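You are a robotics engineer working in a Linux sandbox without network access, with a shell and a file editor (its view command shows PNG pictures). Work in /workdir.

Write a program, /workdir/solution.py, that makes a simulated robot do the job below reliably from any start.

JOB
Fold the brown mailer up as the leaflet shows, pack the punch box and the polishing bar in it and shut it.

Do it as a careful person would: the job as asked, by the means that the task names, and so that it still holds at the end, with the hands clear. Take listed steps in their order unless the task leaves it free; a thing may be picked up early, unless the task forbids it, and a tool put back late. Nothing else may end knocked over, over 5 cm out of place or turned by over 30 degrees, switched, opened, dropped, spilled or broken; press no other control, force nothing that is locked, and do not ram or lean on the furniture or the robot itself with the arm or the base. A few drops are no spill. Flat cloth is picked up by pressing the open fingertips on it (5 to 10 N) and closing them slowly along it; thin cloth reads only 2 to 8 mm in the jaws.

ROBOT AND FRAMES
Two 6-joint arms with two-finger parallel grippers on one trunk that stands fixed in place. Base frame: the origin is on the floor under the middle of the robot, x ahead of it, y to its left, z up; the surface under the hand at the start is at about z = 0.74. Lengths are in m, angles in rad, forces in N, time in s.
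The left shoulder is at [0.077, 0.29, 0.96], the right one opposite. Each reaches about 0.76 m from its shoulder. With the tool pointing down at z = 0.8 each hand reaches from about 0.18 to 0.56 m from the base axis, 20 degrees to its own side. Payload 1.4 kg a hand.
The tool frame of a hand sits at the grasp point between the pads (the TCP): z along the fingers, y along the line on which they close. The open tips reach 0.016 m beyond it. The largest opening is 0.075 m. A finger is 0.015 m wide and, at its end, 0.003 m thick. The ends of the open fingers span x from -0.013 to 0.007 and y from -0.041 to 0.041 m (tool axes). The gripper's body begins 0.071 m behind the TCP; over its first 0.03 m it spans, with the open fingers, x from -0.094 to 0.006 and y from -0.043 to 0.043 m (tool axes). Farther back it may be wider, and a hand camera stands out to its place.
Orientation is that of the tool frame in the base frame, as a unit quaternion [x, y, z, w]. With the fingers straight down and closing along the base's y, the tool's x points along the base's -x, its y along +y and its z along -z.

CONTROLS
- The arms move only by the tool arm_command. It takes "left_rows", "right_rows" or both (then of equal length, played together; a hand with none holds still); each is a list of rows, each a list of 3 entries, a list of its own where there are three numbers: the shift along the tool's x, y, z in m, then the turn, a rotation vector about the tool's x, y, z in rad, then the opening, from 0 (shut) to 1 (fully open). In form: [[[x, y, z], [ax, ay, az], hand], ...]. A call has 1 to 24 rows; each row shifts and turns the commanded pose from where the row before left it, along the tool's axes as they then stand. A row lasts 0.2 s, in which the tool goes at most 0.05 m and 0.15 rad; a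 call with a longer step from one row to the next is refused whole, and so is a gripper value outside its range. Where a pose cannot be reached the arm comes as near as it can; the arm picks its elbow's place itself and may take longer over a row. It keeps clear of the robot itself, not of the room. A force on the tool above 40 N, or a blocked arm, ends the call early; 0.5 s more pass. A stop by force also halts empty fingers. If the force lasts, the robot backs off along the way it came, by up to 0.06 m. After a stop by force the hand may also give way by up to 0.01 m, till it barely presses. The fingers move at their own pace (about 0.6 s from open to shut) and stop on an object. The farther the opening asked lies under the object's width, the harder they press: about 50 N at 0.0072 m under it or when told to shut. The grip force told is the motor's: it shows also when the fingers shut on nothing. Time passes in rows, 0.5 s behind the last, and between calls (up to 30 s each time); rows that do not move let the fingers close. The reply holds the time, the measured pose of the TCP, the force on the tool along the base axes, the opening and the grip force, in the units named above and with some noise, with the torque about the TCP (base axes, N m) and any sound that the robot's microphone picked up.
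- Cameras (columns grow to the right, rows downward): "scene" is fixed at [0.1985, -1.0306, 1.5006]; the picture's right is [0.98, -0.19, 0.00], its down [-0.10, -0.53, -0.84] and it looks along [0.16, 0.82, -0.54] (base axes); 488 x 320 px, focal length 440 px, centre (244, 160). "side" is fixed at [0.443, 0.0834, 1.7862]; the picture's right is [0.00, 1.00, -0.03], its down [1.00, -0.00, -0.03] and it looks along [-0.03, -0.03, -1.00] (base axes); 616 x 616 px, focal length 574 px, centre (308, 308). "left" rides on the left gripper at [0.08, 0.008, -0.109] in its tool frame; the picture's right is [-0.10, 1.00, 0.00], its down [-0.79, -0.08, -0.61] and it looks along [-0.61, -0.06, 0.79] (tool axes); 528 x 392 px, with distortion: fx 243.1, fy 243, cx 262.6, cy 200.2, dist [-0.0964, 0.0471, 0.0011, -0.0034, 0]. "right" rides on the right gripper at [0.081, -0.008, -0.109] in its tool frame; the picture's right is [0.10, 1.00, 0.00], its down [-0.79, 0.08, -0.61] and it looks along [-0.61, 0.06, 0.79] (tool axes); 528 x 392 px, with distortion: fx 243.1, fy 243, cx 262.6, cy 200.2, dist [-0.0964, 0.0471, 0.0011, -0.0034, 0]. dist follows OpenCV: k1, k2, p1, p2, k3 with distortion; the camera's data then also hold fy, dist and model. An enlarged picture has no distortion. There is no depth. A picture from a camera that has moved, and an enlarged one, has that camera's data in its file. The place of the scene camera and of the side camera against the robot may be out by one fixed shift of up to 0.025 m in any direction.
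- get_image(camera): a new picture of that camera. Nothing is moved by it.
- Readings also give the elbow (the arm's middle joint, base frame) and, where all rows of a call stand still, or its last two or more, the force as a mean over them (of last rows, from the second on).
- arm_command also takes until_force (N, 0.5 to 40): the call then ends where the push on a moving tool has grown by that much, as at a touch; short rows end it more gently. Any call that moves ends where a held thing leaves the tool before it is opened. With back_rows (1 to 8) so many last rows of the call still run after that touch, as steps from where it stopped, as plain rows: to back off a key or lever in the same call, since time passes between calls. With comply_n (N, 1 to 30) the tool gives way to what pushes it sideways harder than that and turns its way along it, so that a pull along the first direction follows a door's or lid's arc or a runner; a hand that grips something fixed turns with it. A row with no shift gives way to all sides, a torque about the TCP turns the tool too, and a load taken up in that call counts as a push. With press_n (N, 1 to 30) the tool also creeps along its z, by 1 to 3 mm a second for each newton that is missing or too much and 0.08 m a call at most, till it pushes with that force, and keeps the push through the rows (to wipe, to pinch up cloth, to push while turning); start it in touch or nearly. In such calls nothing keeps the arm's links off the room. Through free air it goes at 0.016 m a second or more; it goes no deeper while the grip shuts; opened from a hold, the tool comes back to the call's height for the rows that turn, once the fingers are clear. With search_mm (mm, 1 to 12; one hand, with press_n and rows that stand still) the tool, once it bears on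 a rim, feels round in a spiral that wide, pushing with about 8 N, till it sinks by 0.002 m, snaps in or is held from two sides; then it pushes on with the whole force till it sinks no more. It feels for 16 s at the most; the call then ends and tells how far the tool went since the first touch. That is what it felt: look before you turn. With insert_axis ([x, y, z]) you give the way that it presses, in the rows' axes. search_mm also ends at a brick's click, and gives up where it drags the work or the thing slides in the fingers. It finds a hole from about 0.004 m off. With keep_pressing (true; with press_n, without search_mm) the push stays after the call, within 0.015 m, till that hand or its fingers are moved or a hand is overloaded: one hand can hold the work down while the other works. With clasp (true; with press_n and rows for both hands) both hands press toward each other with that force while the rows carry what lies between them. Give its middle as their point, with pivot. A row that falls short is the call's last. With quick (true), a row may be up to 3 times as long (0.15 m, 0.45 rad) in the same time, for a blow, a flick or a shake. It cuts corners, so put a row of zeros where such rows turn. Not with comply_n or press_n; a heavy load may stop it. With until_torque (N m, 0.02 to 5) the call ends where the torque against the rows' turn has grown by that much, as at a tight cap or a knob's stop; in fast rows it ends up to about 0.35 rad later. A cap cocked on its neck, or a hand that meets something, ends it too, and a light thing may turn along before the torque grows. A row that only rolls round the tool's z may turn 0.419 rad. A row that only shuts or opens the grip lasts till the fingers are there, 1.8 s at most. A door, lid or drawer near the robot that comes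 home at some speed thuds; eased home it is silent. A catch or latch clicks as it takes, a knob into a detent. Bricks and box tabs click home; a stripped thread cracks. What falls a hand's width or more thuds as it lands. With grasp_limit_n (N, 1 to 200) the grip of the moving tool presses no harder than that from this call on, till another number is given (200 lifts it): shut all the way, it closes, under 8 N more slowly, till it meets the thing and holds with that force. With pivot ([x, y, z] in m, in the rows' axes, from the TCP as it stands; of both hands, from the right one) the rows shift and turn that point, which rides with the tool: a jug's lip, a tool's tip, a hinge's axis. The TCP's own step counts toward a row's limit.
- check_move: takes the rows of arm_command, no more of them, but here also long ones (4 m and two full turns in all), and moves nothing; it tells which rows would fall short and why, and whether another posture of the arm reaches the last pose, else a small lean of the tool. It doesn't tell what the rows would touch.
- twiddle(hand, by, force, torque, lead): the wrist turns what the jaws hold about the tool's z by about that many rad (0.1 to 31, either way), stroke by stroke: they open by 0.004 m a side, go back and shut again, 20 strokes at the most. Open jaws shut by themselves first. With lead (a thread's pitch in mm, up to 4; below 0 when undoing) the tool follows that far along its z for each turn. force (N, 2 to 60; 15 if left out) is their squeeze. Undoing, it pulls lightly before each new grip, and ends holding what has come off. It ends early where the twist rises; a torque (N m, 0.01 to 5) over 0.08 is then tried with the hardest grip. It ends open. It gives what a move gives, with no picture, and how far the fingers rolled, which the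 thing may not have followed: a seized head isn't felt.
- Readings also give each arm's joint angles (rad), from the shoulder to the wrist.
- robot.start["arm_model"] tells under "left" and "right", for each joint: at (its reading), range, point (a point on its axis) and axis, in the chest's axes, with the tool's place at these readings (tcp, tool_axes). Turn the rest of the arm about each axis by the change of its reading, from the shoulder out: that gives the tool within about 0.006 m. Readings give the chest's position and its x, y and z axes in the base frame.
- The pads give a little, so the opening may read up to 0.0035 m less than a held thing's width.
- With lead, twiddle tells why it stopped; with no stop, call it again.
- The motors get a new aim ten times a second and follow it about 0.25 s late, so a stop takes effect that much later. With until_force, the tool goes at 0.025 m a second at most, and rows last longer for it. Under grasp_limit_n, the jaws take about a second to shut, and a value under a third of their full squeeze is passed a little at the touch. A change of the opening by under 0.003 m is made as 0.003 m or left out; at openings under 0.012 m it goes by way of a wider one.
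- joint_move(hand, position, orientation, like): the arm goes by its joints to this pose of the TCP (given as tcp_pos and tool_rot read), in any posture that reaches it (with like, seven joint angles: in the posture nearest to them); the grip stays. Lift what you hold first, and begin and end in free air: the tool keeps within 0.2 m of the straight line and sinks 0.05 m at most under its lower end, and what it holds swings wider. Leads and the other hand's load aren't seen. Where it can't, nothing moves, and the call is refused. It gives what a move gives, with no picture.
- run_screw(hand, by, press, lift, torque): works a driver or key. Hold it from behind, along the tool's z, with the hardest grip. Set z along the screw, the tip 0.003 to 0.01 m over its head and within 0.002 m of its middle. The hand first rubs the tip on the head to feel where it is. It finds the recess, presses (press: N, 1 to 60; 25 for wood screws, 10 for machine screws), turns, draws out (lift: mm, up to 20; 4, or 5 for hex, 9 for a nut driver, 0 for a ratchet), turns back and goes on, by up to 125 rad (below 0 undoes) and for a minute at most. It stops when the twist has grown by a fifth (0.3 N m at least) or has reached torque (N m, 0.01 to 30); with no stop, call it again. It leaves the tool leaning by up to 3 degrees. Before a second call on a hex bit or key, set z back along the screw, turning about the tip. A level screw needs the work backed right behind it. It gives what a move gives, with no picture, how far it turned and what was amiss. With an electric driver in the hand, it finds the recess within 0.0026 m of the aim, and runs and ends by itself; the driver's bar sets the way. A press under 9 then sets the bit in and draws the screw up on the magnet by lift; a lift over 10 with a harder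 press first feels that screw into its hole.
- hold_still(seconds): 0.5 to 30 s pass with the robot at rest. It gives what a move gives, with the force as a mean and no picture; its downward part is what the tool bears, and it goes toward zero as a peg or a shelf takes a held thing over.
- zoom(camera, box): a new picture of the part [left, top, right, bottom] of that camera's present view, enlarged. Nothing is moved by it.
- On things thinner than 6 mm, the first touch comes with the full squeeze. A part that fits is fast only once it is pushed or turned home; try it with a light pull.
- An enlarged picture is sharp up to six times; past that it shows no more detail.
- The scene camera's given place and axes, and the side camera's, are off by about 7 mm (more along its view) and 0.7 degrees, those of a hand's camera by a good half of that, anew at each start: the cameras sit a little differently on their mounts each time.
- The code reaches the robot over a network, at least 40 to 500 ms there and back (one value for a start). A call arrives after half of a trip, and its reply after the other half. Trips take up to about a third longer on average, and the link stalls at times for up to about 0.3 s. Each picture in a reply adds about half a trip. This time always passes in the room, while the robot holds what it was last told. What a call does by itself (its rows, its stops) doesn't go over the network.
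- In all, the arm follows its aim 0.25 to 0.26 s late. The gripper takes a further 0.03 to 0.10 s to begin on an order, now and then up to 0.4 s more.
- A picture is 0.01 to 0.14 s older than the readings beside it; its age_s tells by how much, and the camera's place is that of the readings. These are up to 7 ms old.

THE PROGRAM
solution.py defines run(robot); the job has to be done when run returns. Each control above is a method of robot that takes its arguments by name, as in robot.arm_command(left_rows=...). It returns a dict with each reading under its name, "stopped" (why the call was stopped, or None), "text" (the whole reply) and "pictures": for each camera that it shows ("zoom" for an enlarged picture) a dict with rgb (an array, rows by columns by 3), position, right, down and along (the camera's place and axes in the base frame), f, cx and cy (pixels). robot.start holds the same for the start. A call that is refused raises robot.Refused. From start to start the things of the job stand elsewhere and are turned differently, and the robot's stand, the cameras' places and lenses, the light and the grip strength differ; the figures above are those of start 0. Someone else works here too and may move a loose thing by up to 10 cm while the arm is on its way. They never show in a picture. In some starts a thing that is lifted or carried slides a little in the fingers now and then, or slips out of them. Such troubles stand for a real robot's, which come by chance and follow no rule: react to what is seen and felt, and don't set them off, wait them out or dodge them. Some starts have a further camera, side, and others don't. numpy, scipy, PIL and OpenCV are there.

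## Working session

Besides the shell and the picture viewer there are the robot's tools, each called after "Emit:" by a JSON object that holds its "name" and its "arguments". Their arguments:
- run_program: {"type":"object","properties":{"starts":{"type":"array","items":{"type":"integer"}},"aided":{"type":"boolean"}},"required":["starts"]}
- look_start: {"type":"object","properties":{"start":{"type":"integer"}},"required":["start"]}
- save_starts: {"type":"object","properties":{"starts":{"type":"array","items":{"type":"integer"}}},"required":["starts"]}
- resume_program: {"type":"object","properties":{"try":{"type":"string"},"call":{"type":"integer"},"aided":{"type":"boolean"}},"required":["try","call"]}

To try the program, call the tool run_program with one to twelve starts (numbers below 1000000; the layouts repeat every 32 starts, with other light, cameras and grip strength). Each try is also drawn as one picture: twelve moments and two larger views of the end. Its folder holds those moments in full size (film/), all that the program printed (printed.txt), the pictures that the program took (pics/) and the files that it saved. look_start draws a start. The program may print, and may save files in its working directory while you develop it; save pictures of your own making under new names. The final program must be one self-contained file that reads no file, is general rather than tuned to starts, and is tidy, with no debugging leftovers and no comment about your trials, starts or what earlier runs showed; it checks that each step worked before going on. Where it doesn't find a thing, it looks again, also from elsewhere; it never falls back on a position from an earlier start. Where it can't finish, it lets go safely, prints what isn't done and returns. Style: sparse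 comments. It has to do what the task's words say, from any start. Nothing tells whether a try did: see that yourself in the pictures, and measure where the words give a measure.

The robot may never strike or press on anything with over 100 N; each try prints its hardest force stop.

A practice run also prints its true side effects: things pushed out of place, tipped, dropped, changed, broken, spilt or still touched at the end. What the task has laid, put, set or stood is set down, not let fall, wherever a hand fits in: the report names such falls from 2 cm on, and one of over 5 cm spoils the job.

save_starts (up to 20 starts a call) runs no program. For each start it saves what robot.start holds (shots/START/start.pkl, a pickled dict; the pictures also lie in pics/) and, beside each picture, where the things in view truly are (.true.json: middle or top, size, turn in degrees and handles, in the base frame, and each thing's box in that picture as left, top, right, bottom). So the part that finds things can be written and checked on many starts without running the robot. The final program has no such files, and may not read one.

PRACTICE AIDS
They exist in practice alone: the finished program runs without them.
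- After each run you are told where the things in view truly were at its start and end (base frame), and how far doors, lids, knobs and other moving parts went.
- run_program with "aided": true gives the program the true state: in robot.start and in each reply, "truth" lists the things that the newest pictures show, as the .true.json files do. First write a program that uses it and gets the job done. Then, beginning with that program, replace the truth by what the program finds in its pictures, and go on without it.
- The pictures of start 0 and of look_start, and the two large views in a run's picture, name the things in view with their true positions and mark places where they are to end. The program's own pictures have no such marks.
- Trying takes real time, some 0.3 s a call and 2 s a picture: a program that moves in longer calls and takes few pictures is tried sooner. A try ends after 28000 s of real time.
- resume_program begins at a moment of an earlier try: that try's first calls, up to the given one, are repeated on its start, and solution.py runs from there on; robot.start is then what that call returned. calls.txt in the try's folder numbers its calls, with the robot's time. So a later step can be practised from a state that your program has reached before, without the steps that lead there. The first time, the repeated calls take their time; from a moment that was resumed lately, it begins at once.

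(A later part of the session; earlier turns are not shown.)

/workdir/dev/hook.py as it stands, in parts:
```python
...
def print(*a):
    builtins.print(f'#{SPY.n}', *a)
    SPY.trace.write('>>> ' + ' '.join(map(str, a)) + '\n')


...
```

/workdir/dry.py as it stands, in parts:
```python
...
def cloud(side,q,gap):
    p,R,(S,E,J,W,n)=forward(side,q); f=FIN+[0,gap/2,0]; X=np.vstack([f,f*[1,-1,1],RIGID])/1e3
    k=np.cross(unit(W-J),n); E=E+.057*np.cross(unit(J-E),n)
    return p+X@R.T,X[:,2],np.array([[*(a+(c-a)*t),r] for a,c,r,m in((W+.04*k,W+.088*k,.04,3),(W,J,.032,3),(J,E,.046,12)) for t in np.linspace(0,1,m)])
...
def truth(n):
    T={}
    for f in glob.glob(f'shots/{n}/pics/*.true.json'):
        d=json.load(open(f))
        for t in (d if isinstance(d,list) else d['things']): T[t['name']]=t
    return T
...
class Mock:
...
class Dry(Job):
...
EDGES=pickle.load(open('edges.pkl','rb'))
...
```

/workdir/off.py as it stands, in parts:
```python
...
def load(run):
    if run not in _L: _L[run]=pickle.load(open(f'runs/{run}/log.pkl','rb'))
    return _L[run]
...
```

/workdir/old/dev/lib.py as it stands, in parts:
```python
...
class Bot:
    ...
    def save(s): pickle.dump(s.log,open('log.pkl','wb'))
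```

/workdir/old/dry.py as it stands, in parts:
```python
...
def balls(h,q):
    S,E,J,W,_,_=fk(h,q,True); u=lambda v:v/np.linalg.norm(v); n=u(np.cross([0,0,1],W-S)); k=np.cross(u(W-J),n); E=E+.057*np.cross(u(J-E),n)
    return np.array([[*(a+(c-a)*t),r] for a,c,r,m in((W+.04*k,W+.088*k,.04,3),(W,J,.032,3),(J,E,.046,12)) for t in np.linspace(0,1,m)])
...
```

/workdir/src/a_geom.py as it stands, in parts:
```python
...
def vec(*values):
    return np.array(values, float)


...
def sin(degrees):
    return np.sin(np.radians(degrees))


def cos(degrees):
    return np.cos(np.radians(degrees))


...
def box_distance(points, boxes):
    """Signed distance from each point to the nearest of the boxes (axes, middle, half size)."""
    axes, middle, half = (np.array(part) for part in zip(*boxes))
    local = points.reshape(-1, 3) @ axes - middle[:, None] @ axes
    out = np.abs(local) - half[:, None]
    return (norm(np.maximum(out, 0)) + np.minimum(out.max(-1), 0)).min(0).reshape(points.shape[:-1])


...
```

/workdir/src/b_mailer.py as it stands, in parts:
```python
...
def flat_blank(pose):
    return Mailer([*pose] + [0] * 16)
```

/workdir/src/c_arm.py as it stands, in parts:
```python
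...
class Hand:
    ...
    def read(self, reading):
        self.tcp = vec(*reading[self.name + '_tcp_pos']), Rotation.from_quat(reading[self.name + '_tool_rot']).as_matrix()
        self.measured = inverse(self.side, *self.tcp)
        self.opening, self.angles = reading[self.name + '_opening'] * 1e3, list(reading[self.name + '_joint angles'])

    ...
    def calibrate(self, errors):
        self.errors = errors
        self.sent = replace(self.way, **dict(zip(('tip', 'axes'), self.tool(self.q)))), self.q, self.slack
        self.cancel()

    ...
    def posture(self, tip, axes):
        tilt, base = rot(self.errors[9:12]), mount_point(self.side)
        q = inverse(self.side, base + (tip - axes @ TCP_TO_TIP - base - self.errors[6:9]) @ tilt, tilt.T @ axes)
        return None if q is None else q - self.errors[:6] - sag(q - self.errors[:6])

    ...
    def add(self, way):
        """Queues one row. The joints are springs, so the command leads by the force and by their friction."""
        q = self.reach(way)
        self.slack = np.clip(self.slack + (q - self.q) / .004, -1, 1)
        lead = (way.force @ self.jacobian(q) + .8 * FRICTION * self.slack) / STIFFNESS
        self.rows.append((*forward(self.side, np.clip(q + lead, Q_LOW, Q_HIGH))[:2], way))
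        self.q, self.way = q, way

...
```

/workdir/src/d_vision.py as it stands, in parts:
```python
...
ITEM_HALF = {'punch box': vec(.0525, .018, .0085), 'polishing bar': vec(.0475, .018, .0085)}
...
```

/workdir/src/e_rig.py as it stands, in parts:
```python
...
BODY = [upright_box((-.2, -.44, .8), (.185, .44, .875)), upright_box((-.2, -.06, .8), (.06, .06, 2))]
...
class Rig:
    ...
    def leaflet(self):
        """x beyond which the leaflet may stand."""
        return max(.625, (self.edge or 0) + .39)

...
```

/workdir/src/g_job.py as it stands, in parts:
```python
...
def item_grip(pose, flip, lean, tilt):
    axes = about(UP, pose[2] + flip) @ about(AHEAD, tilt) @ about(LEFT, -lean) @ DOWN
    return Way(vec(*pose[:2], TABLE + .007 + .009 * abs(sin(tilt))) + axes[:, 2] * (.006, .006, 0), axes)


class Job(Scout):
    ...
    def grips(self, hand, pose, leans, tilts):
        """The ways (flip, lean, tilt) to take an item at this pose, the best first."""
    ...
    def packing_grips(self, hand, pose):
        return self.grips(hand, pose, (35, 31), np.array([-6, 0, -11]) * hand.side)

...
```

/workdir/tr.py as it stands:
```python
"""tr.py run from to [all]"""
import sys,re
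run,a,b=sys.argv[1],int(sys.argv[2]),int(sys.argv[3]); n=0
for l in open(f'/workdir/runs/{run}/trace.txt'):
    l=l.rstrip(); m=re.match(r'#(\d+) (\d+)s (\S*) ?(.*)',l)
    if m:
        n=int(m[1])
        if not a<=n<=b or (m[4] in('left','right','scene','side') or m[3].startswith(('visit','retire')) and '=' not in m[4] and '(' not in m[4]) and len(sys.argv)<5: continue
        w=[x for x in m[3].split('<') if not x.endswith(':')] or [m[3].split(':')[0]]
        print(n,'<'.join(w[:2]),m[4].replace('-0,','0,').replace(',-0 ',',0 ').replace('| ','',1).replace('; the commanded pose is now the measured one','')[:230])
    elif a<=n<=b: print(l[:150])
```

```bash
cd /workdir; cut -c1-260 runs/080_start3258/trace.txt | sed -n 45,75p; echo ...; cut -c1-260 runs/080_start3258/trace.txt | grep -n "pun" | head -20
```

```text
#45 63s anchor:<visit:<tour:<survey:<survey:1056<attempt:849 | 385,-123,-105.7 |l -77,-23,102 e-0,-0,-0 F1,2,-1 o75
#46 63s tour:<survey:<survey:1056<attempt:849 left
#47 68s anchor:<retire:<tour:<survey:<survey:1056<attempt:849 | 385,-123,-105.7 |l -388,-187,242 e-0,-1,4 F-4,4,4 o75
>>> survey 379,-121,-105.3 edge 0.194 widths 0.372 0.492 ['scene', 'side']  true 385,-123,-105.7 pun err [  0.2  -0.7 358.9] pol err [0.1 2.3 0. ]
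>>> 68s stage 0 find the blank and the items: ok in 1
#48 90s pick:541<park:631<clear_table:640<lay_out:166<crease_lid:242<attempt:849 | 379,-121,-105.3 |l -280,-113,72 e-1,-1,1 F0,1,4 o75
#49 90s pick:542<park:631<clear_table:640<lay_out:166<crease_lid:242<attempt:849 left
#50 95s pick:553<park:631<clear_table:640<lay_out:166<crease_lid:242<attempt:849 | 379,-121,-105.3 |l -269,-89,6 e1,2,1 F-0,-1,0 o36
#51 96s pick:563<park:631<clear_table:640<lay_out:166<crease_lid:242<attempt:849 | 379,-121,-105.3 pun(363,165,773,-42,1) |l -270,-96,32 e0,-5,-4 F1,4,-4 o36
#52 100s set_down:568<lay:578<park:632<clear_table:640<lay_out:166<crease_lid:242<attempt:849 | 379,-121,-105.3 pun(279,280,749,-91,0) |l -357,-211,7 e0,-4,1 F0,-4,7 o36
#53 102s set_down:573<lay:578<park:632<clear_table:640<lay_out:166<crease_lid:242<attempt:849 | 379,-121,-105.3 |l -356,-210,6 e1,-3,0 F1,-0,1 o44
#54 103s lay:581<park:632<clear_table:640<lay_out:166<crease_lid:242<attempt:849 | 379,-121,-105.3 |l -356,-207,56 e1,1,1 F-2,-0,-5 o44
#55 106s anchor:<visit:<look:<lay_out:167<crease_lid:242<attempt:849 | 379,-121,-105.3 |l -173,17,181 e2,-1,-0 F-1,-3,-2 o75
#56 108s anchor:<visit:<look:<lay_out:167<crease_lid:242<attempt:849 | 379,-121,-105.3 |r 158,-41,154 e1,-0,0 F0,1,1 o75
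#57 108s look:<lay_out:167<crease_lid:242<attempt:849 left
#58 108s look:<lay_out:167<crease_lid:242<attempt:849 right
#59 108s look:<lay_out:167<crease_lid:242<attempt:849 scene
#60 108s look:<lay_out:167<crease_lid:242<attempt:849 side
look 379,-122,-105.3 share 0.95 ERR -0,-1,0.0 (0.1s)
#61 112s press:65<drag:194<lay_out:173<crease_lid:242<attempt:849 | 379,-121,-105.3 |l -45,-47,4 e-0,-3,-0 F5,6,4 o0
#62 116s press:65<drag:194<lay_out:173<crease_lid:242<attempt:849 | 379,-121,-105.3 |l -44,-47,4 e0,-3,-1 F-0,0,6 o0 |r 44,91,4 e1,-2,-0 F-3,6,5 o0
#63 120s drag:198<lay_out:173<crease_lid:242<attempt:849 | 375,-35,-145.7 |l -111,-12,3 e1,-5,-1 F3,-4,5 o0 |r 49,35,5 e1,3,1 F0,2,4 o0
#64 122s drag:202<lay_out:173<crease_lid:242<attempt:849 | 375,-35,-145.8 |l -111,-5,45 e-0,2,1 F-0,2,-1 o75 |r 47,32,45 e-0,0,1 F-1,0,-0 o75
#65 122s look:<lay_out:174<crease_lid:242<attempt:849 left
#66 122s look:<lay_out:174<crease_lid:242<attempt:849 right
#67 122s look:<lay_out:174<crease_lid:242<attempt:849 scene
#68 122s look:<lay_out:174<crease_lid:242<attempt:849 side
look 375,-35,-145.8 share 0.94 ERR 0,-0,0.0 (0.0s)
#69 125s anchor:<retire:<travel:<press:62<drag:194<lay_out:173<crease_lid:242<attempt:849 | 375,-35,-145.8 |r 203,183,241 e0,0,3 F1,-4,-4 o75
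#70 127s press:65<drag:194<lay_out:173<crease_lid:242<attempt:849 | 375,-35,-145.8 |l 3,-58,4 e3,0,-0 F-1,3,5 o0
#71 131s press:65<drag:194<lay_out:173<crease_lid:242<attempt:849 | 375,-35,-145.8 |l 3,-59,4 e3,-0,-1 F-0,1,5 o0 |r -3,106,4 e4,2,-1 F5,-2,8 o0
...
1:#1 4s anchor:<retire:<survey:<survey:1056<attempt:849 | 385,-123,-105.6 pun(369,161,748,-42,0) pol(305,-412,748,-90,0) |l -386,-187,239 e1,-1,1 F-2,2,2 o75
48:>>> survey 379,-121,-105.3 edge 0.194 widths 0.372 0.492 ['scene', 'side']  true 385,-123,-105.7 pun err [  0.2  -0.7 358.9] pol err [0.1 2.3 0. ]
53:#51 96s pick:563<park:631<clear_table:640<lay_out:166<crease_lid:242<attempt:849 | 379,-121,-105.3 pun(363,165,773,-42,1) |l -270,-96,32 e0,-5,-4 F1,4,-4 o36
54:#52 100s set_down:568<lay:578<park:632<clear_table:640<lay_out:166<crease_lid:242<attempt:849 | 379,-121,-105.3 pun(279,280,749,-91,0) |l -357,-211,7 e0,-4,1 F0,-4,7 o36
326:#292 552s pick:553<pack:652<attempt:849 | 418,-38,-70.6 pun(226,249,748,-90,0) |l -349,-39,5 e-1,-4,-1 F-0,-1,1 o0 |r 59,43,98 e-0,1,-4 F-0,4,14 o2
327:#293 554s pick:556<pack:652<attempt:849 | 418,-38,-70.6 pun(212,247,748,-78,0) |l -378,-20,56 e-2,-0,-1 F1,-0,-4 o60 |r 59,43,98 e-0,1,-4 F1,4,13 o2
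335:>>> pack the punch box: row 9 (row 9: the arm would meet the robot's body; short by 0.003 m and 0.0 rad)
368:>>> pack the punch box: the punch box cannot be taken
400:>>> pack the punch box: the punch box cannot be taken
431:>>> pack the punch box: the punch box cannot be taken
440:>>> 730s stage 8 pack the punch box: FAILED in 4
441:>>> not done: pack the punch box, pack the polishing bar, fold the right wing, fold the tuck flap, fold the left wing, shut the lid
```

```bash
cd /workdir; python3 tr.py 080_start3258 286 332 | cut -c1-300; cat src/f_scout.py
```

```text
286 pack:648<attempt:849 418,-37,-70.4 |l -116,-5,170 e-3,-1,-5 F0,0,0 o75 |r 60,43,98 e0,1,-4 F0,5,12 o2
look 418,-39,-70.4 back=92 share 0.86 ERR 0,-2,0.0 (0.1s)
290 pick:541<pack:652 418,-37,-70.5 |l -379,-17,64 e-2,-3,-2 F0,0,1 o75 |r 60,43,99 e0,1,-4 F0,5,13 o2
292 pick:553<pack:652 418,-38,-70.6 pun(226,249,748,-90,0) |l -349,-39,5 e-1,-4,-1 F0,-1,1 o0 |r 59,43,98 e0,1,-4 F0,4,14 o2
293 pick:556<pack:652 418,-38,-70.6 pun(212,247,748,-78,0) |l -378,-20,56 e-2,0,-1 F1,0,-4 o60 |r 59,43,98 e0,1,-4 F1,4,13 o2
294 pick:541<pack:652 418,-38,-70.6 |l -381,-16,65 e-1,2,-1 F0,1,-1 o75 |r 59,43,98 e0,1,-4 F0,4,12 o2
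296 pick:544<pack:652 417,-38,-70.6 |l -455,-49,211 e-2,2,0 F0,0,-1 o75 |r 59,44,98 e0,1,-4 F-1,4,13 o2
298 pick:541<park:631 417,-38,-70.6 |l -320,-94,70 e0,-1,-2 F-1,-1,0 o75 |r 59,43,98 e0,0,-4 F-1,3,12 o2
300 pick:553<park:631 417,-38,-70.6 |l -346,-108,13 e-1,-1,5 F0,-1,1 o56 |r 59,43,98 e0,0,-4 F-1,4,12 o2 left hand out of reach, approached as far as the arm can=row 9 (row 9: the arm would meet the robot's body; short by 0.003 m and 0.0 rad)
>>> pack the punch box: row 9 (row 9: the arm would meet the robot's body; short by 0.003 m and 0.0 rad)
301 recover:824<attempt:853 403,-47,-74.1 lid=5 |l -327,-102,96 e-1,1,-2 F1,0,-1 o75 |r 66,33,81 e15,-30,-57 F0,-2,-1 o27
302 attempt:849< 403,-47,-74.3 |l -84,-6,212 e1,-4,-1 F-2,-1,-3 o75
303 attempt:849< 403,-47,-74.3
304 attempt:849< 398,-52,-79.6 |r 90,-29,181 e4,-15,-41 F0,4,0 o75
305 attempt:849< 398,-52,-79.6
look 399,-52,-79.5 lid=6 share 0.83 ERR 1,-0,0.1 (0.5s)
310 fetch:225<hold_lid:107 398,-52,-79.6 |l -362,-24,237 e0,-1,-1 F1,4,3 o75
311 fetch:225<hold_lid:107 398,-52,-79.6 |r 228,-133,237 e0,-2,-2 F1,4,2 o75
312 pinch:74<fetch:230 400,-53,-79.8 |l -24,-50,34 e2,-1,1 F-2,-1,0 o3
313 fetch:232<hold_lid:107 438,-8,-89.6 front=90 |l -25,-47,34 e0,-2,1 F-1,-3,2 o3
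314 fetch:235<hold_lid:107 438,-8,-89.6 |l -58,-46,83 e-1,0,-1 F5,8,-1 o21
315 fetch:236<hold_lid:107 438,-8,-89.7 |l -100,-33,244 e-1,0,1 F1,0,0 o75
316 fetch:236<hold_lid:107 438,-8,-89.7 |r 91,-102,239 e-2,-2,-1 F1,-2,-1 o75
look 438,-8,-89.7 share 0.80 ERR 0,-0,-0.0 (0.1s)
321 pinch:74<hold_lid:110 437,-8,-90.1 lid=7 |r 56,41,100 e0,-3,-3 F0,0,1 o2
322 carry:115<hold_lid:112 436,-8,-89.9 |l -309,-126,241 e-1,0,2 F0,6,4 o75
323 carry:119<hold_lid:112 419,-40,-70.9 |r 58,41,102 e1,-2,-1 F-5,-9,0 o2
324 upright:132<pack:647 418,-41,-71.5 lid=-2 |r 57,44,96 e1,-5,-6 F0,-4,12 o2
325 upright:141<pack:647 418,-41,-71.5 |r 57,43,96 e1,2,-6 F1,4,12 o2
326 pack:648<attempt:849 418,-41,-71.5 |l -141,4,197 e2,2,1 F-1,-1,-1 o75 |r 57,43,96 e1,2,-6 F0,5,11 o2
look 417,-42,-71.2 back=92 share 0.85 ERR -0,-1,0.3 (0.0s)
>>> pack the punch box: the punch box cannot be taken
330 recover:824<attempt:853 415,-43,-71.9 lid=5 |l -173,6,278 e0,0,2 F1,1,0 o75 |r 55,46,141 e1,1,-2 F0,1,-2 o27
331 attempt:849< 415,-43,-71.9 |l -118,-19,240 e0,-3,0 F-1,-2,-2 o75
332 attempt:849< 415,-43,-72.0 |r 86,-66,247 e1,-4,-1 F-1,1,-3 o75
# ---------------------------------------------------------------- looking

SEEN = .5
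BENCH = PLAN[::3, ::3].reshape(-1, 3)
BENCH = BENCH[(np.abs(BENCH[:, 1]) < .33) & (BENCH[:, 0] < .63)]


class Scout(Rig):
    """Takes pictures and keeps up with where the mailer and the items are."""

    def __init__(self, robot):
        super().__init__(robot)
        self.lenses = {name: View(picture) for name, picture in robot.start['pictures'].items()}
        self.fixed = [name for name in self.lenses if name not in ('left', 'right')]
        self.greys, self.views, self.firm = {}, [], []

    def lens(self, camera, postures):
        """A camera as it stands with the arms in these postures."""
        lens = self.lenses[camera]
        for hand, q in zip(self.hands, postures):
            if hand.name == camera:
                lens.eye, lens.axes = hand.camera(q)
        lens.blind(np.vstack([hand.balls(q, hand.opening if q is hand.measured else OPEN) for hand, q in zip(self.hands, postures)]))
        return lens

    def picture(self, camera, points=None):
        """A view from a camera, enlarged round the given points."""
        lens = self.lens(camera, [hand.measured for hand in self.hands])
        pixels = vec(ZERO[:2], lens.size) if points is None else lens.project(points).clip(0, lens.size)
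        part = max(((np.ptp(pixels, axis=0) + lens.size * .08) / lens.size).max(), 1 / 6)
        if part > .84:
            view = View(self.robot.get_image(camera=camera)['pictures'][camera])
        else:
            corner = ((pixels.min(0) + pixels.max(0) - lens.size * part) / 2).clip(0, lens.size * (1 - part))
            box = np.r_[corner, corner + lens.size * part].astype(int).tolist()
            view = View(self.robot.zoom(camera=camera, box=box)['pictures']['zoom'])
        view.camera, view.eye, view.axes, view.balls = camera, lens.eye, lens.axes, lens.balls
        view.doubt = (.001, .001) if camera in self.fixed else (.0015, .005)
        bare = BENCH[BENCH[:, 0] > (self.edge or .4) + .02]
        if self.mailer:
            bare = bare[(box_distance(bare, self.mailer.boxes()) > .025) & ~self.mailer.hides(view.eye, bare)]
        if (grey := view.table_colour(bare)) is not None:
            self.greys[camera] = grey
        view.balance(self.greys.get(camera, np.full(3, 128, 'f4')))
        return view

    def viewpoints(self, hand, target, count, distances):
        """Random free postures from which the hand's camera looks down at the target, past its fingers."""
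        place, found = CAMERA_MOUNT[hand.side][0], []
        for _ in range(count * 60):
            axes = hand.aim(*self.random.uniform((-10, 0, -60), (115, 55, 110)))
            sight = axes @ vec(-sin(20), 0, cos(20))
            q = hand.posture(target - sight * self.random.uniform(*distances) - axes @ (place - TCP_TO_TIP), axes)
            if sight[2] < -sin(33) and joint_room(q) > .1 and self.clearance(hand, hand.balls(q, OPEN)).min() > .025:
                found.append(q)
                if len(found) == count:
                    break
        return found

    def lens_with(self, camera, hand, q):
        return self.lens(camera, [q if each is hand else each.measured for each in self.hands])

    def scan(self, hand, points, wanted):
        """A view of as many of the wanted points of the table as may be; those shown are then wanted less."""
        targets = self.random.choice(points, 8, p=wanted / wanted.sum())
        options = [q for target in targets for q in self.viewpoints(hand, target, 3, (.3, .42))]
        self.visit(hand, max(options, key=lambda q: self.lens_with(hand.name, hand, q).shows(points) @ wanted, default=hand.q))
        view = self.picture(hand.name)
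        wanted[view.shows(points)] *= .2
        return view

    def survey(self):
        """Finds the flat blank, calibrates arms and cameras on it, then finds the table's edge and the items."""
        self.mailer = None
        self.retire(*self.hands)
        wide = [self.picture(camera) for camera in self.lenses]
        wanted = np.ones(len(BENCH))
        for hand in self.hands * 3:
            pose, score = find_blank(wide)
            if score > .6:
                break
            wide.append(self.scan(hand, BENCH, wanted))
            self.retire(hand)
        self.mailer = flat_blank(pose)
        shots, stills = self.tour()
        good = [shot for shot in shots if register(shot[2], pose)]
        for _ in range(2):
            if min(sum(owner is hand for owner, _, _ in good) for hand in self.hands) < 4:
                raise Trouble('the blank is not where it seemed to be')
            errors, found, misfits = solve_errors(self.hands, good, pose)
            for hand, q, view in shots:
                view.eye, view.axes = hand.camera(q, errors[self.hands.index(hand)])
            pose, good = found, [shot for shot in shots if register(shot[2], found)]
        if np.percentile(misfits, 80) > 3:
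            raise Trouble('the views of the blank disagree')
        for hand, each in zip(self.hands, errors):
            hand.calibrate(each)
        self.mailer = flat_blank(pose)
        self.fixed = [view.camera for view in stills if register(view, pose)]
        for view in stills + wide:
            source = next((still for still in stills if still.camera == view.camera), None)
            if source:
                self.lenses[view.camera].eye, self.lenses[view.camera].axes = view.eye, view.axes = source.eye, source.axes
        views = [view for view in wide if view.camera in self.fixed] + [view for _, _, view in good]
        self.measure_table(views)
        for name in ITEM_HALF:
            self.locate(name, views)
        self.measure_table(views)

    def measure_table(self, views):
        items = [item_box(name, pose) for name, pose in self.items.items()]
        boxes = self.mailer.boxes() + [(axes, middle, half + .015) for axes, middle, half in items]
        self.edge = -find_table_edge(views, boxes, -AHEAD, (-.46, -.15), (-.3, .3))
        self.widths = {hand: find_table_edge(views, boxes, LEFT * hand.side, (.26, .58), (self.edge + .02, .7))
                       for hand in self.hands}

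    def tour(self):
        """Views of the blank by each hand from varied postures, and the least hidden one by each fixed camera."""
        stops, shots, stills = {}, [], {}
        for hand in self.hands:
            postures, chosen = self.viewpoints(hand, self.mailer.at(0, 50, 0), 60, (.2, .33)), []
            while postures and len(chosen) < 9:
                chosen.append(max(postures, key=lambda q: norm(np.array(chosen + [hand.q]) - q).min()))
            stops[hand] = chosen
        for hand, count in ((self.left, 5), (self.right, 9), (self.left, 4)):
            for _ in range(min(count, len(stops[hand])) + 1):
                for camera in self.fixed:
                    shown = len(shown_edges(self.lens(camera, [each.measured for each in self.hands]), self.mailer)[0])
                    if shown > stills.get(camera, (0,))[0] * 1.2:
                        stills[camera] = shown, self.picture(camera, self.mailer.corners())
                if count and stops[hand]:
                    self.visit(hand, stops[hand].pop(np.argmin(np.abs(np.array(stops[hand]) - hand.q).max(1))))
                    view = self.picture(hand.name)
                    view.tips = find_fingertips(hand, view)
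                    shots.append((hand, hand.measured, view))
                    count -= 1
            self.retire(hand)
        return shots, [view for _, view in stills.values()]

    def locate(self, name, views=(), near=None):
        """Finds an item on the table: in the given views, else in new ones, first near where it last was."""
        low, high = vec(self.edge, -self.widths[self.right]), vec(self.leaflet(), self.widths[self.left])
        points = PLAN[::4, ::4].reshape(-1, 3)
        points = points[((points[:, :2] > low) & (points[:, :2] < high)).all(1)]
        wanted = np.ones(len(points)) if near is None else 1 / (norm(points[:, :2] - near[:2]) + .06) ** 3
        for view in views:
            wanted[view.shows(points)] *= .5
        for attempt in range(8):
            finds = [find_item(view, name, (low + high) / 2, (high - low) / 2 + (0, .03)) for view in views]
            pose, score = max(finds, key=lambda find: find[1], default=(None, 0))
            if score > .5 - .03 * attempt:
                self.items[name] = pose
                return pose
            idle = [hand for hand in self.hands if hand is not self.holder]
            hand = max(idle, key=lambda hand: wanted @ (points[:, 1] * hand.side > 0))
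            views = [self.scan(hand, points, wanted)] + [self.picture(camera) for camera in self.fixed[:attempt]]
        raise Trouble(f'the {name} is nowhere to be seen')

    def vantage(self, hand, worked):
        """A posture from which the hand sees much of the mailer, the worked panels most, and hides little."""
        weights = np.array([1 if name in worked else .2 for name in NAMES])

        def worth(q):
            lenses = [self.lens_with(camera, hand, q) for camera in [hand.name] + self.fixed]
            seen = [np.bincount(shown_edges(lens, self.mailer)[0], minlength=len(NAMES)) for lens in lenses]
            if 'floor' in worked:
                seen[0][0] = len(shown_inside(lenses[0], self.mailer))
            return (np.sqrt(seen[0]) + np.sqrt(sum(seen))) @ weights - np.abs(q - hand.q) @ JOINT_LEVER * 5

        target = self.mailer.corners().mean(0)
        return max(self.viewpoints(hand, target, 24, (.27, .4)), key=worth, default=hand.q)

    def glance(self, worked=(), wide=False):
        """Updates the mailer from where the cameras are; worked panels may stand anywhere. Tells how well it fits."""
        cameras = [hand.name for hand in self.hands if hand is not self.holder] + self.fixed
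        self.views = [self.picture(camera, None if wide else self.mailer.corners()) for camera in cameras]
        found, share = track(self.views, self.mailer, [name for name in worked if name not in self.firm], self.firm)
        if share > SEEN:
            self.mailer = found
        return share

    def look(self, worked=(), moving=True):
        """Glances from good places till the mailer fits well and holds no surprise."""
        lost = False
        for attempt in range(6):
            for hand in [hand for hand in self.hands if hand is not self.holder]:
                if lost and attempt % 2:
                    self.retire(hand)
                elif moving or attempt:
                    self.visit(hand, self.vantage(hand, worked))
            before = self.mailer.corners()
            share = self.glance(['back', 'lid', 'front', 'tuck', *worked] if lost and attempt > 1 else worked, lost)
            lost = share <= SEEN
            if share > max(SEEN, .65 - .04 * attempt) and norm(self.mailer.corners() - before).max() < .06:
                return
        raise Trouble('the mailer cannot be made out')
```

```bash
cd /workdir; ls runs/080_start3258/pics | grep -E "^(28[5-9]|29[0-9])"; sed -n 286,302p runs/080_start3258/calls.txt | cut -c1-200; grep -n "def find_item" -A48 src/d_vision.py
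```

```text
285_zoom.json
285_zoom.png
286_zoom.json
286_zoom.png
288_zoom.json
288_zoom.png
289_zoom.json
289_zoom.png
290_zoom.json
290_zoom.png
292_zoom.json
292_zoom.png
293_zoom.json
293_zoom.png
294_zoom.json
294_zoom.png
296_zoom.json
296_zoom.png
297_zoom.json
297_zoom.png
298_zoom.json
298_zoom.png
286 542.0 s arm_command
287 542.1 s zoom
288 542.2 s zoom
289 542.3 s zoom
290 545.5 s arm_command
291 545.5 s get_image
292 551.6 s arm_command
293 553.8 s arm_command
294 555.0 s arm_command
295 555.1 s get_image
296 557.6 s arm_command
297 557.7 s get_image
298 562.3 s arm_command
299 562.4 s get_image
300 565.1 s arm_command
301 567.7 s arm_command
302 570.3 s arm_command
128:def find_item(view, name, middle, span):
129-    """Pose of an item on the table, and how well it fits (1 at best)."""
130-    half, tint = ITEM_HALF[name], tint_of(view, name)
131-    lighter = np.clip((view.glare - 1) / 2, .02, .15)
132-    white = cv2.dilate(np.clip((view.rgb.min(2) - 1) / lighter - 1, -1, 1), np.ones((3, 3)))
133-    looks = np.dstack([tint, np.minimum(-tint, (white + .4) / 1.4)]).astype('f4')
134-
135-    def weights(points, counted):
136-        kinds = np.stack([coloured(name, points), ~coloured(name, points)], -1) * counted[..., None]
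137-        return kinds / kinds.reshape(-1, 2).sum(0) / 2
138-
139-    cells = np.dstack([*np.mgrid[-15:16, -15:16] * CELL, np.full((31, 31), half[2])])
140-    top = PLAN + UP * 2 * half[2]
141-    plan = sample(looks, view.project(top)) * view.shows(top)[..., None]
142-    first, _ = best_match(plan, weights(cells, (np.abs(cells) <= half).all(-1)), 15, middle, span)
143-
144-    grid = np.stack(np.meshgrid(*[np.linspace(-1, 1, n) for n in (53, 19, 7)]), -1).reshape(-1, 3)
145-    normals = np.trunc(grid)
146-    on_face = np.abs(normals).sum(1) == 1
147-    points, normals = grid[on_face] * half, normals[on_face]
148-
149-    def misfit(x):
150-        axes, centre, _ = item_box(name, x * (.01, .01, 10))
151-        world = centre + points @ axes.T
152-        facing = np.maximum((normals @ axes.T) @ unit(view.eye - centre), 0)
153-        seen = sample(looks, view.project(world[None]))[0] * view.shows(world)[:, None]
154-        return -(seen * weights(points, facing * ((normals[:, 2] > 0) | coloured(name, points)))).sum()
155-
156-    starts = [(first + (0, 0, flip)) / (.01, .01, 10) for flip in (0, 180)]
157-    best = min((minimize(misfit, x, method='Nelder-Mead', options={'initial_simplex': x + np.eye(4, 3) - .25, 'xatol': .02,
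158-                                                                    'fatol': .002}) for x in starts), key=lambda fit: fit.fun)
159-    return best.x * (.01, .01, 10), -best.fun
160-
161-
162-def shown_edges(view, mailer):
163-    """The edges in view: panel, place, directions across and along them, and whether more card lies beyond."""
164-    sharp = np.abs(np.r_[90, mailer.state[3:]])[EDGE_CREASE] > 35
165-    panel = EDGE_PANEL[sharp]
166-    axes = mailer.axes[panel]
167-    points = mailer.placed(panel, EDGE_POINT[sharp])
168-    out, normal = np.einsum('nij,nj->ni', axes, EDGE_OUT[sharp]), axes[:, :, 2]
169-    along, ray = np.cross(normal, out), unit(view.eye - points)
170-    across = np.cross(along, ray) * np.sign((ray * normal).sum(1))[:, None]
171-    keep = (norm(across) > .35) & view.shows(points)
172-    keep[keep] = ~mailer.hides(view.eye, points[keep] - out[keep] * .002)
173-    panel, points, across, along, normal = (part[keep] for part in (panel, points, unit(across), along, normal))
174-    backed = np.isfinite(mailer.depths(view.eye, points + across * .0035).max(0, initial=-np.inf))
175-    rim = normal * (np.sign((normal * across).sum(1)) * HALF_CARD * ~backed)[:, None]
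176-    return panel, points + rim, across, along, backed
```

```bash
cd /workdir; ls runs/080_start3258/pics | grep -E "left" | tail -22; python3 - <<'E'
import glob,json
for f in sorted(glob.glob('/workdir/runs/080_start3258/pics/*left.json'))[-16:]:
    d=json.load(open(f)); print(f[-16:],{k:d[k] for k in d if k in('position','time','age_s')})
E
```

```text
021_left.json
021_left.png
048_left.json
048_left.png
050_left.json
050_left.png
053_left.json
053_left.png
055_left.json
055_left.png
060_left.json
060_left.png
200_left.json
200_left.png
332_left.json
332_left.png
336_left.json
336_left.png
338_left.json
338_left.png
340_left.json
340_left.png
cs/006_left.json {'position': [0.2388, 0.4132, 1.0458], 'age_s': 0.028}
cs/011_left.json {'position': [0.4413, 0.0667, 0.9173], 'age_s': 0.033}
cs/014_left.json {'position': [0.4576, -0.0495, 0.9193], 'age_s': 0.034}
cs/016_left.json {'position': [0.3538, -0.0058, 0.9818], 'age_s': 0.025}
cs/018_left.json {'position': [0.3593, 0.0721, 0.9561], 'age_s': 0.015}
cs/021_left.json {'position': [0.2257, 0.0144, 0.926], 'age_s': 0.029}
cs/048_left.json {'position': [0.3355, -0.0469, 1.0395], 'age_s': 0.041}
cs/050_left.json {'position': [0.2803, -0.214, 0.8581], 'age_s': 0.023}
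cs/053_left.json {'position': [0.3145, -0.0885, 0.9133], 'age_s': 0.037}
cs/055_left.json {'position': [0.2793, 0.0263, 0.9241], 'age_s': 0.026}
cs/060_left.json {'position': [0.2748, 0.2634, 0.8998], 'age_s': 0.015}
cs/200_left.json {'position': [0.4484, 0.1788, 0.9843], 'age_s': 0.047}
cs/332_left.json {'position': [0.3017, 0.4454, 0.8669], 'age_s': 0.015}
cs/336_left.json {'position': [0.3002, 0.4483, 0.8676], 'age_s': 0.045}
cs/338_left.json {'position': [0.1878, 0.4856, 1.0454], 'age_s': 0.016}
cs/340_left.json {'position': [0.2619, 0.2725, 0.9409], 'age_s': 0.017}
```

```bash
cd /workdir; python3 - <<'E'
from PIL import Image
ims=[Image.open(f'/workdir/runs/080_start3258/pics/{n}_left.png') for n in (332,336,338,340)]
W,H=ims[0].size
o=Image.new('RGB',(2*W,2*H))
for i,m in enumerate(ims): o.paste(m,(i%2*W,i//2*H))
o.save('/workdir/pics/m3258.png')
E
```

```text
(no output)
```

View /workdir/pics/m3258.png

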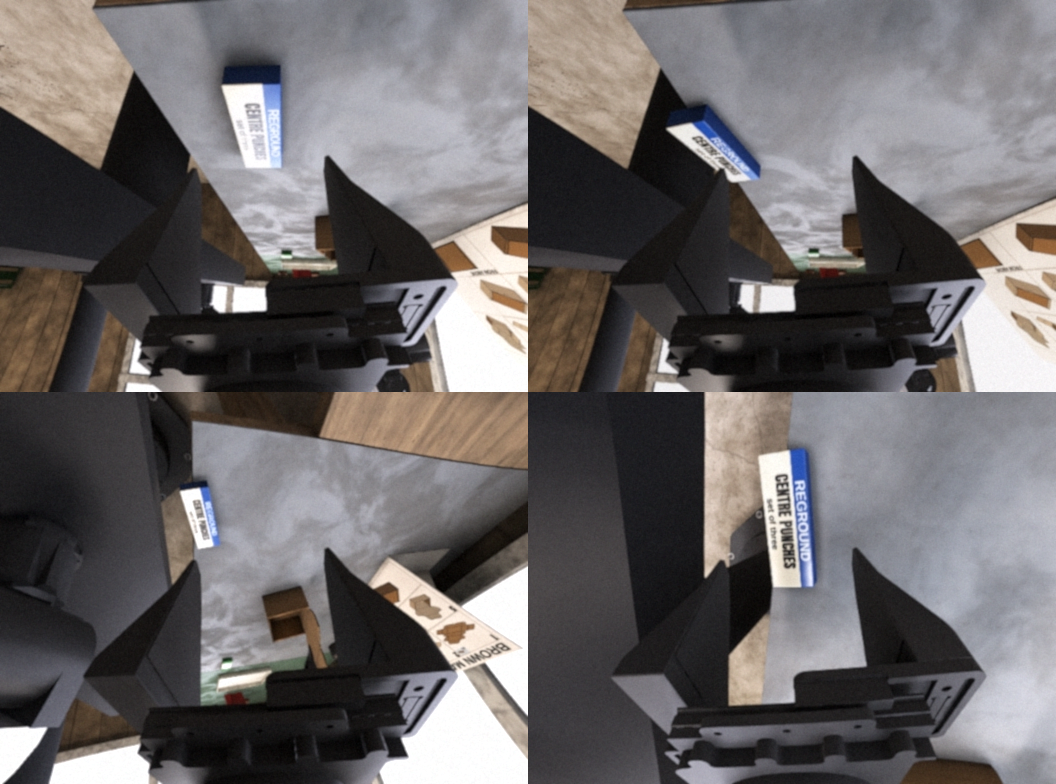

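```bash
cd /workdir; cat off.py; python3 - <<'E'
exec(open('off.py').read())
L=pickle.load(open('runs/080_start3258/log.pkl','rb'))
print(L.keys()); 
for k,v in L.items():
    print(k,type(v),len(v), (list(v[0].keys()) if isinstance(v,list) and v and isinstance(v[0],dict) else ''))
E
sed -n 80,200p dev/hook.py
```

```text
import glob,pickle,time,sys
for f in sorted(glob.glob('src/[a-g]*.py')): exec(compile(open(f).read(),f,'exec'))
np.set_printoptions(precision=2,suppress=True,linewidth=220)
def truepose(T):
    T={t['name']:t for t in T}; m=T['brown mailer']; src=[(0,0)];dst=[m['centre'][:2]]
    ref={'back wall':(0,77.2),'front wall':(0,-76.8),'lid':(0,152.4),'tuck flap':(0,224)}
    for n,s in(('left',-1),('right',1)):
        for k,v in{'back ear':(95.5,75.5),'front ear':(95.5,-75.5),'inner wall':(172.9,0),'outer wall':(108,0),'wall top':(140.8,0),'lid wing':(88.3,152.3)}.items(): ref[n+' '+k]=(s*v[0],v[1])
    for k,v in ref.items():
        if 'brown mailer '+k in T: src.append(vec(*v)/1e3); dst.append(T['brown mailer '+k]['centre'][:2])
    src=np.array(src);dst=np.array(dst)
    return least_squares(lambda x:np.r_[((src@about(UP,x[2])[:2,:2].T+x[:2])-dst).ravel(),.0004*(x[2]-m['yaw'])],[*m['centre'][:2],m['yaw']]).x
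def draw(view,M,k=1,base=128):
    im=cv2.resize(np.clip(view.rgb[...,::-1]*base,0,255).astype('u1'),None,fx=k,fy=k,interpolation=cv2.INTER_CUBIC)
    E=shown_edges(view,M)
    if len(E[0]):
        off,c,noise=measure_edges(view,E,.003)
        for (u,v),ok,b in zip((view.project(E[1])+.5)*k,(c>.25)&(np.abs(off/noise)<1.5),E[4]): cv2.circle(im,(int(u),int(v)),1,((255,255,0) if b else (0,255,0)) if ok else((255,0,255) if b else (0,0,255)),-1)
    return im
def sheet(ims,cols,w=400,f='pics/a.png'):
    ims=[cv2.resize(i,(w,int(i.shape[0]*w/i.shape[1])),interpolation=cv2.INTER_AREA) for i in ims]; rows=[]
    for k in range(0,len(ims),cols):
        r=ims[k:k+cols]; h=max(i.shape[0] for i in r); r=np.hstack([np.pad(i,((0,h-i.shape[0]),(0,0),(0,0))) for i in r]); rows.append(np.pad(r,((0,0),(0,cols*w-r.shape[1]),(0,0))))
    cv2.imwrite(f,np.vstack(rows))
class Replay:
    def __init__(s,L): s.start=L['start']
    def get_image(s,camera): return dict(pictures=s.e['pics'])
    zoom=lambda s,camera,box:dict(pictures=s.e['pics'])
def replay(r,e):
    r.robot.e=e
    for h in r.hands: h.measured,h.opening=e['q'][h.name]
    c=e['a']['camera']; e['pics'][c]=e['pics'].get('zoom',e['pics'].get(c)); return r.picture(c)
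_L={}
def load(run):
    if run not in _L: _L[run]=pickle.load(open(f'runs/{run}/log.pkl','rb'))
    return _L[run]
def getview(run,call):
    d=[v for v in load(run)['views'] if v['call']==call][0]; v=View.__new__(View); vars(v).update({k:(e.copy() if hasattr(e,'copy') else e) for k,e in d.items()})
    v.twist=np.zeros(6); v.file=f=picfile(run,call); v.rgb=cv2.imread(f)[...,::-1].astype('f4'); v.balance(v.grey); return v
def picfile(run,call):
    V=[v['call'] for v in load(run)['views']]; return sorted(glob.glob(f'runs/{run}/pics/*.png'),key=lambda f:int(f.split('/')[-1].split('_')[0]))[-len(V):][V.index(call)]
def outline(im,view,box,col=(0,0,255),k=1):
    axes,mid,half=box; C=np.array(list(itertools.product((-1,1),repeat=3))); P=(view.project(mid+(C*half)@axes.T)+.5)*k
    for i in range(8):
        for j in range(i):
            if (C[i]!=C[j]).sum()==1: cv2.line(im,tuple(P[i].astype(int)),tuple(P[j].astype(int)),col,1)
    return im
dict_keys(['looks', 'states', 'views', 'wall'])
looks <class 'list'> 35 ['n', 'calls', 'prior', 'side', 'worked', 'truth', 'more', 'T', 'fresh', 'frame', 'found']
states <class 'list'> 9 ['stage', 'n', 'frame', 'T', 'hands', 'job']
views <class 'list'> 151 ['size', 'eye', 'axes', 'focal', 'centre', 'distortion', 'doubt', 'balls', 'twist', 'agreed', 'counted', 'camera', 'glare', 'call', 'grey', 'q']
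wall <class 'list'> 394 
                            s.items[k] = p
                            x += f' {k[:3]}(' + ','.join(f'{e:.0f}' for e in p) + ')'
                M = Mailer(st) if st is not None else s.job.mailer
                for h in s.job.hands:
                    if h.name + '_rows' in a or h.way.force.any():
                        q = inverse(h.side, vec(*r[h.name + '_tcp_pos']), Rotation.from_quat(r[h.name + '_tool_rot']).as_matrix())
                        tip = h.tool(q)[0]
                        R, o = (M.axes[0], M.origins[0]) if M else (np.eye(3), ZERO)
                        ints = lambda v: ','.join(f'{e:.0f}' for e in v)
                        x += f' |{h.name[0]} {ints((tip - o) @ R * 1e3)} e{ints((tip - h.way.tip) @ R * 1e3)} F{ints(vec(*r[h.name + "_contact_force"]) @ R)} o{r[h.name + "_opening"] * 1e3:.{int(.006 < r[h.name + "_opening"] < .012)}f}' + (f'/{r[h.name + "_finger_force"]:.0f}N' if .006 < r[h.name + "_opening"] < .012 else '')
                if w.startswith(('seat', 'lock')) and st is not None:
                    M = M.of(next(h for h in s.job.hands if h is not s.job.holder))
                    tab = (M.at(204.4, 0, 0, 'inner') - M.origins[0]) @ M.axes[0] * 1e3
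                    x += f" tab{abs(tab[0]):.2f},{tab[2]:.2f} o{M['outer']:.1f} t{M['top']:.1f} b{M['back']:.1f}"
                x += ''.join(f' {k}={r[k]}' for k in r if k in ('stopped', 'heard') and r[k] or 'out of reach' in k)
            else:
                x += ' ' + a.get('camera', '')
            s.trace.write(x + '\n')
            s.trace.flush()
            return r
        return call


def print(*a):
    builtins.print(f'#{SPY.n}', *a)
    SPY.trace.write('>>> ' + ' '.join(map(str, a)) + '\n')


def plain(o):
    if isinstance(o, Way):
        return ('Way', {k: plain(v) for k, v in vars(o).items()})
    if isinstance(o, Mailer):
        return ('Mailer', (o.state, o.side))
    if isinstance(o, Hand):
        return ('Hand', o.name)
    if isinstance(o, View):
        return ('View', {k: v for k, v in vars(o).items() if k not in ('rgb', 'ridges', 'card', 'depth')})
    if isinstance(o, dict):
        return ('dict', [(plain(k), plain(v)) for k, v in o.items()])
    if isinstance(o, (list, tuple)):
        return (type(o).__name__, [plain(v) for v in o])
    return ('is', o)


def rich(p, job):
    kind, v = p
    if kind == 'Way':
        return Way(**{k: rich(e, job) for k, e in v.items()})
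    if kind == 'Mailer':
        return Mailer(*v)
    if kind == 'Hand':
        return getattr(job, v)
    if kind == 'View':
        o = View.__new__(View)
        vars(o).update(v)
        return o
    if kind == 'dict':
        return {rich(k, job): rich(e, job) for k, e in v}
    if kind in ('list', 'tuple'):
        return dict(list=list, tuple=tuple)[kind](rich(e, job) for e in v)
    return v


real_track = track
LOG = dict(looks=[], states=[], views=[], wall=[])


def track(views, mailer, worked, *more):
    truth = SPY.state()
    entry = dict(n=SPY.n, calls=[v.call for v in views], prior=mailer.state, side=mailer.side, worked=list(worked), truth=truth, more=more,
                 T=dict(SPY.T), fresh=list(SPY.fresh), frame=SPY.frame)
    LOG['looks'].append(entry)
    t0 = time.process_time()
    found, share = real_track(views, mailer, worked, *more)
    entry['found'] = found.state
    note = f' share {share:.2f}'
    if truth is not None:
        d = found.state - truth
        d[2] = wrap(d[2])
        for k in more[0]:
            d[2 + NAMES.index(k)] = 0
        note += ' ERR ' + short(d, tol=3.5)
    x = f'look {short(found.state, mailer.state, 2.5) if found else None}{note} ({time.process_time() - t0:.1f}s)'
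    odd = share < .65 or truth is not None and (norm(d[:2]) > .003 or abs(d[2]) > 1.5 or max(abs(v) - (14 if k.startswith(('top', 'inner')) else 30 if k.startswith('wing') and truth[2 + NAMES.index('lid')] > 80 else 0) for k, v in zip(NAMES[1:], d[3:])) > 6)
    print(x) if CFG.get('looks', 0) or odd else SPY.trace.write(x + '\n')
    return found, share


class Dev(Job):
    def picture(s, camera, points=None):
        v = Job.picture(s, camera, points)
        v.call = SPY.n
        LOG['views'].append(dict(plain(v)[1], grey=s.greys.get(camera, np.full(3, 128, 'f4')), q=[h.measured for h in s.hands]))
        return v

    def survey(s):
        Job.survey(s)
        x = ''
        if SPY.T:
            SPY.fresh = SPY.T
            SPY.frame = true_state(SPY.T)[:3], s.mailer.pose.copy()
            x = f' true {short(SPY.frame[0])}' + ''.join(f' {k[:3]} err {(p - SPY.cal((*SPY.T[k]["centre"][:2], SPY.T[k]["yaw"]))) * (1e3, 1e3, 1)}' for k, p in s.items.items() if k in SPY.T)
        print(f'survey {short(s.mailer.state)} edge {s.edge:.3f} widths', *[f'{w:.3f}' for w in s.widths.values()], s.fixed, x)

    def seat(s, hand, m):
        key = round(SPY.start['left_tcp_pos'][0], 4)
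        if CFG.get('spoil', {}).get(key) == s.count:
            del CFG['spoil'][key]
            print('SPOILING')
            astride = lambda width, height, gap=None: Way(m.at(79.5 - width / 2, 0, height), across_wall(m, 0, 36), gap, ZERO)
            hand.line(astride(33, 29, 33), astride(25, 25, 25), Way())
            hand.line(astride(20, 23, gap=0), astride(12, 22))
            hand.pause(6)
            s.go(grasp_limit_n=40)
            hand.line(astride(20, 22, gap=30), astride(50, 30, gap=70), Way(), step=.01)
            hand.withdraw(.07)
            return s.go(grasp_limit_n=200)
        Job.seat(s, hand, m)

    def stages(s):
        return list(Job.stages(s))
```

```bash
cd /workdir; cat > mc.py <<'E'
exec(open('dry.py').read().split("if __name__")[0])
import re as RE
txt=open('a.txt').read()+open('b.txt').read()
rng=np.random.default_rng(1); tot=[0,0,0,0]; 
for blk in RE.split(r'\n(?=\d+ 0\.\d+ ok)','\n'+txt)[1:]:
    n=int(blk.split()[0]); m=Mock(n,False); j=Dry(m); j.T=truth(n); j.EDGE=round(EDGES[n][0]-.004,2); j.W=EDGES[n][1:]; j.ITEMS=True; JOB=m.job=j
    j.mailer=flat_blank(vec(.42,0,-90)); j.edge=j.EDGE-.003; j.widths={j.left:j.W[0]+.004,j.right:j.W[1]+.004}
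    j.items={k:vec(*j.T[k]['centre'][:2],j.T[k]['yaw']) for k in ITEM_HALF}
    for k,p in RE.findall(r'park (\w+) \S+->\[([^\]]+)\]',blk): j.items[[x for x in ITEM_HALF if x.startswith(k)][0]]=vec(*map(float,p.split()))
    out=[]
    for k,p in j.items.items():
        h=j.left if p[1]>0 else j.right; c=[0,0,0,0]
        while c[0]<12:
            a=rng.uniform(0,360); q=p+np.r_[rng.uniform(.04,.1)*vec(cos(a),sin(a)),0]
            e=np.abs(vec(cos(q[2]),sin(q[2]))); e=e*ITEM_HALF[k][0]+e[::-1]*ITEM_HALF[k][1]
            if q[0]-e[0]<j.EDGE or abs(q[1])+e[1]>j.widths[h] or q[0]+e[0]>j.leaflet()+.02: continue
            c[0]+=1
            if j.packing_grips(h,q): continue
            c[1]+=1
            if j.grips(h,q,(20,5,32,42,-8,-20),(0,-7,7,-14,14)): continue
            c[2]+=1
            if j.grips(h,q,(20,5,32,42,-8,-20,52,-35),(0,-7,7,-14,14,-21,21)): out.append(('ext',q)); continue
            c[3]+=1; out.append(('none',q))
        tot=np.add(tot,c)
    print(n,j.EDGE,*[f'{a}{q}' for a,q in out])
print(tot)
E
python3 mc.py
```

```text
0 0.25
1 0.25
2 0.25
3 0.4 ext[  0.73   0.34 -30.  ] ext[ 0.73 -0.24  0.  ] ext[ 0.76 -0.32  0.  ] ext[ 0.72 -0.26  0.  ]
4 0.3
5 0.2
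6 0.2
7 0.25
8 0.3
9 0.3
10 0.2
11 0.35
12 0.35
13 0.3
14 0.35
15 0.3
16 0.35
17 0.35
18 0.25
19 0.3
20 0.25
21 0.2
22 0.3
23 0.2
24 0.3
25 0.3
26 0.2
27 0.3
28 0.3
29 0.3
30 0.25
31 0.25
[768  84   4   0]
```

```bash
cd /workdir; cat > t8.py <<'E'
exec(open('dry.py').read().split("if __name__")[0])
L=pickle.load(open('runs/080_start3258/log.pkl','rb'))
st=L['states'][-1]; print(st['stage'],st['n'],type(st['hands']))
m=Mock(26,False); j=Dry(m); j.mailer=flat_blank(vec(.42,-.04,-70)); j.edge=.194; j.widths={j.left:.372,j.right:.492}
H=st['hands']; 
def get(p):
    k,v=p
    return {get(a):get(b) for a,b in v} if k=='dict' else [get(e) for e in v] if k in('list','tuple') else v
H=get(H) if isinstance(H,tuple) else H
print(type(H), [type(x) for x in H])
for h,d in zip(j.hands,H if isinstance(H,list) else H.values()):
    d=get(d) if isinstance(d,tuple) else d
    h.calibrate(d['errors'])
pose=vec(.212,.247,-78); h=j.left
print(h.errors[:12]*np.r_[[57]*6,[1e3]*3,[57]*3])
for c in (0,.004,.008):
  j.caution=c
  opts=j.grips(h,pose,(20,5,32,42,-8,-20),(0,-7,7,-14,14,-21,21)); print(c,opts)
j.caution=0
for o in j.grips(h,pose,(20,5,32,42,-8,-20),(0,-7,7,-14,14,-21,21))[:8]:
    w=item_grip(pose,*o); q=h.posture(w.tip,w.axes); b=h.balls(q,56); d=box_distance(b[:,:3],BODY)-b[:,3]
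    X,z,arm=cloud(1,q,56); dx=box_distance(X,BODY)
    print(o,q,d.min(),d.argmin(),len(d),'read',dx.min(),X[dx.argmin()],z[dx.argmin()],(box_distance(arm[:,:3],BODY)-arm[:,3]).min())
E
python3 t8.py
```

```text
8 281 <class 'list'>
<class 'list'> [<class 'tuple'>, <class 'tuple'>]
[ 0.22 -0.44  0.21  1.76  2.27  2.2  -0.05 -0.11 -0.34 -0.07 -0.27 -0.1 ]
0 [(0, 5, -14), (0, 20, -21), (0, -8, -14), (0, -20, -14), (180, 5, 21), (0, 5, -21), (0, -8, -21), (0, -20, -21)]
0.004 [(0, -8, -14), (0, -20, -14), (0, 5, -21), (0, -8, -21), (0, -20, -21)]
0.008 [(0, -20, -14), (0, 5, -21), (0, -8, -21), (0, -20, -21)]
(0, 5, -14) [ 0.34  0.27  2.54  0.46  1.33 -1.06] -0.00725119229427339 20 56 read -0.0015980682330354878 [0.18 0.25 0.82] -0.048 0.06314907544113091
(0, 20, -21) [ 0.09  0.31  2.53  0.52  1.09 -1.29] -0.003874135868316189 17 56 read 0.0028678693316332993 [0.19 0.26 0.82] -0.048 0.06967999906127878
(0, -8, -14) [ 0.49  0.4   2.43  0.57  1.48 -0.93] -0.004955398582053867 20 56 read -0.00010324457913493679 [0.18 0.24 0.82] -0.048 0.062262416381367744
(0, -20, -14) [ 0.6   0.55  2.3   0.68  1.6  -0.82] -0.00352411004641583 20 56 read 0.0006143428854832045 [0.19 0.22 0.82] -0.048 0.05806200414334256
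(180, 5, 21) [0.05 0.35 2.5  0.65 1.52 1.78] -0.004318095495568738 11 56 read 0.0028263459339137043 [0.19 0.32 0.83] -0.048 0.06685109424270279
(0, 5, -21) [ 0.29  0.38  2.44  0.59  1.28 -1.12] -0.0013346579920551407 17 56 read 0.0063105934834812305 [0.19 0.25 0.82] -0.048 0.07775026818632963
(0, -8, -21) [ 0.44  0.48  2.33  0.68  1.42 -1.  ] 0.00017167655159695296 17 56 read 0.007274696712526313 [0.19 0.24 0.8 ] -0.028 0.07763984800469467
(0, -20, -21) [ 0.55  0.62  2.22  0.78  1.54 -0.9 ] 0.0009279594768623525 17 56 read 0.007182422929979447 [0.19 0.23 0.8 ] -0.028 0.07361485484079172
```

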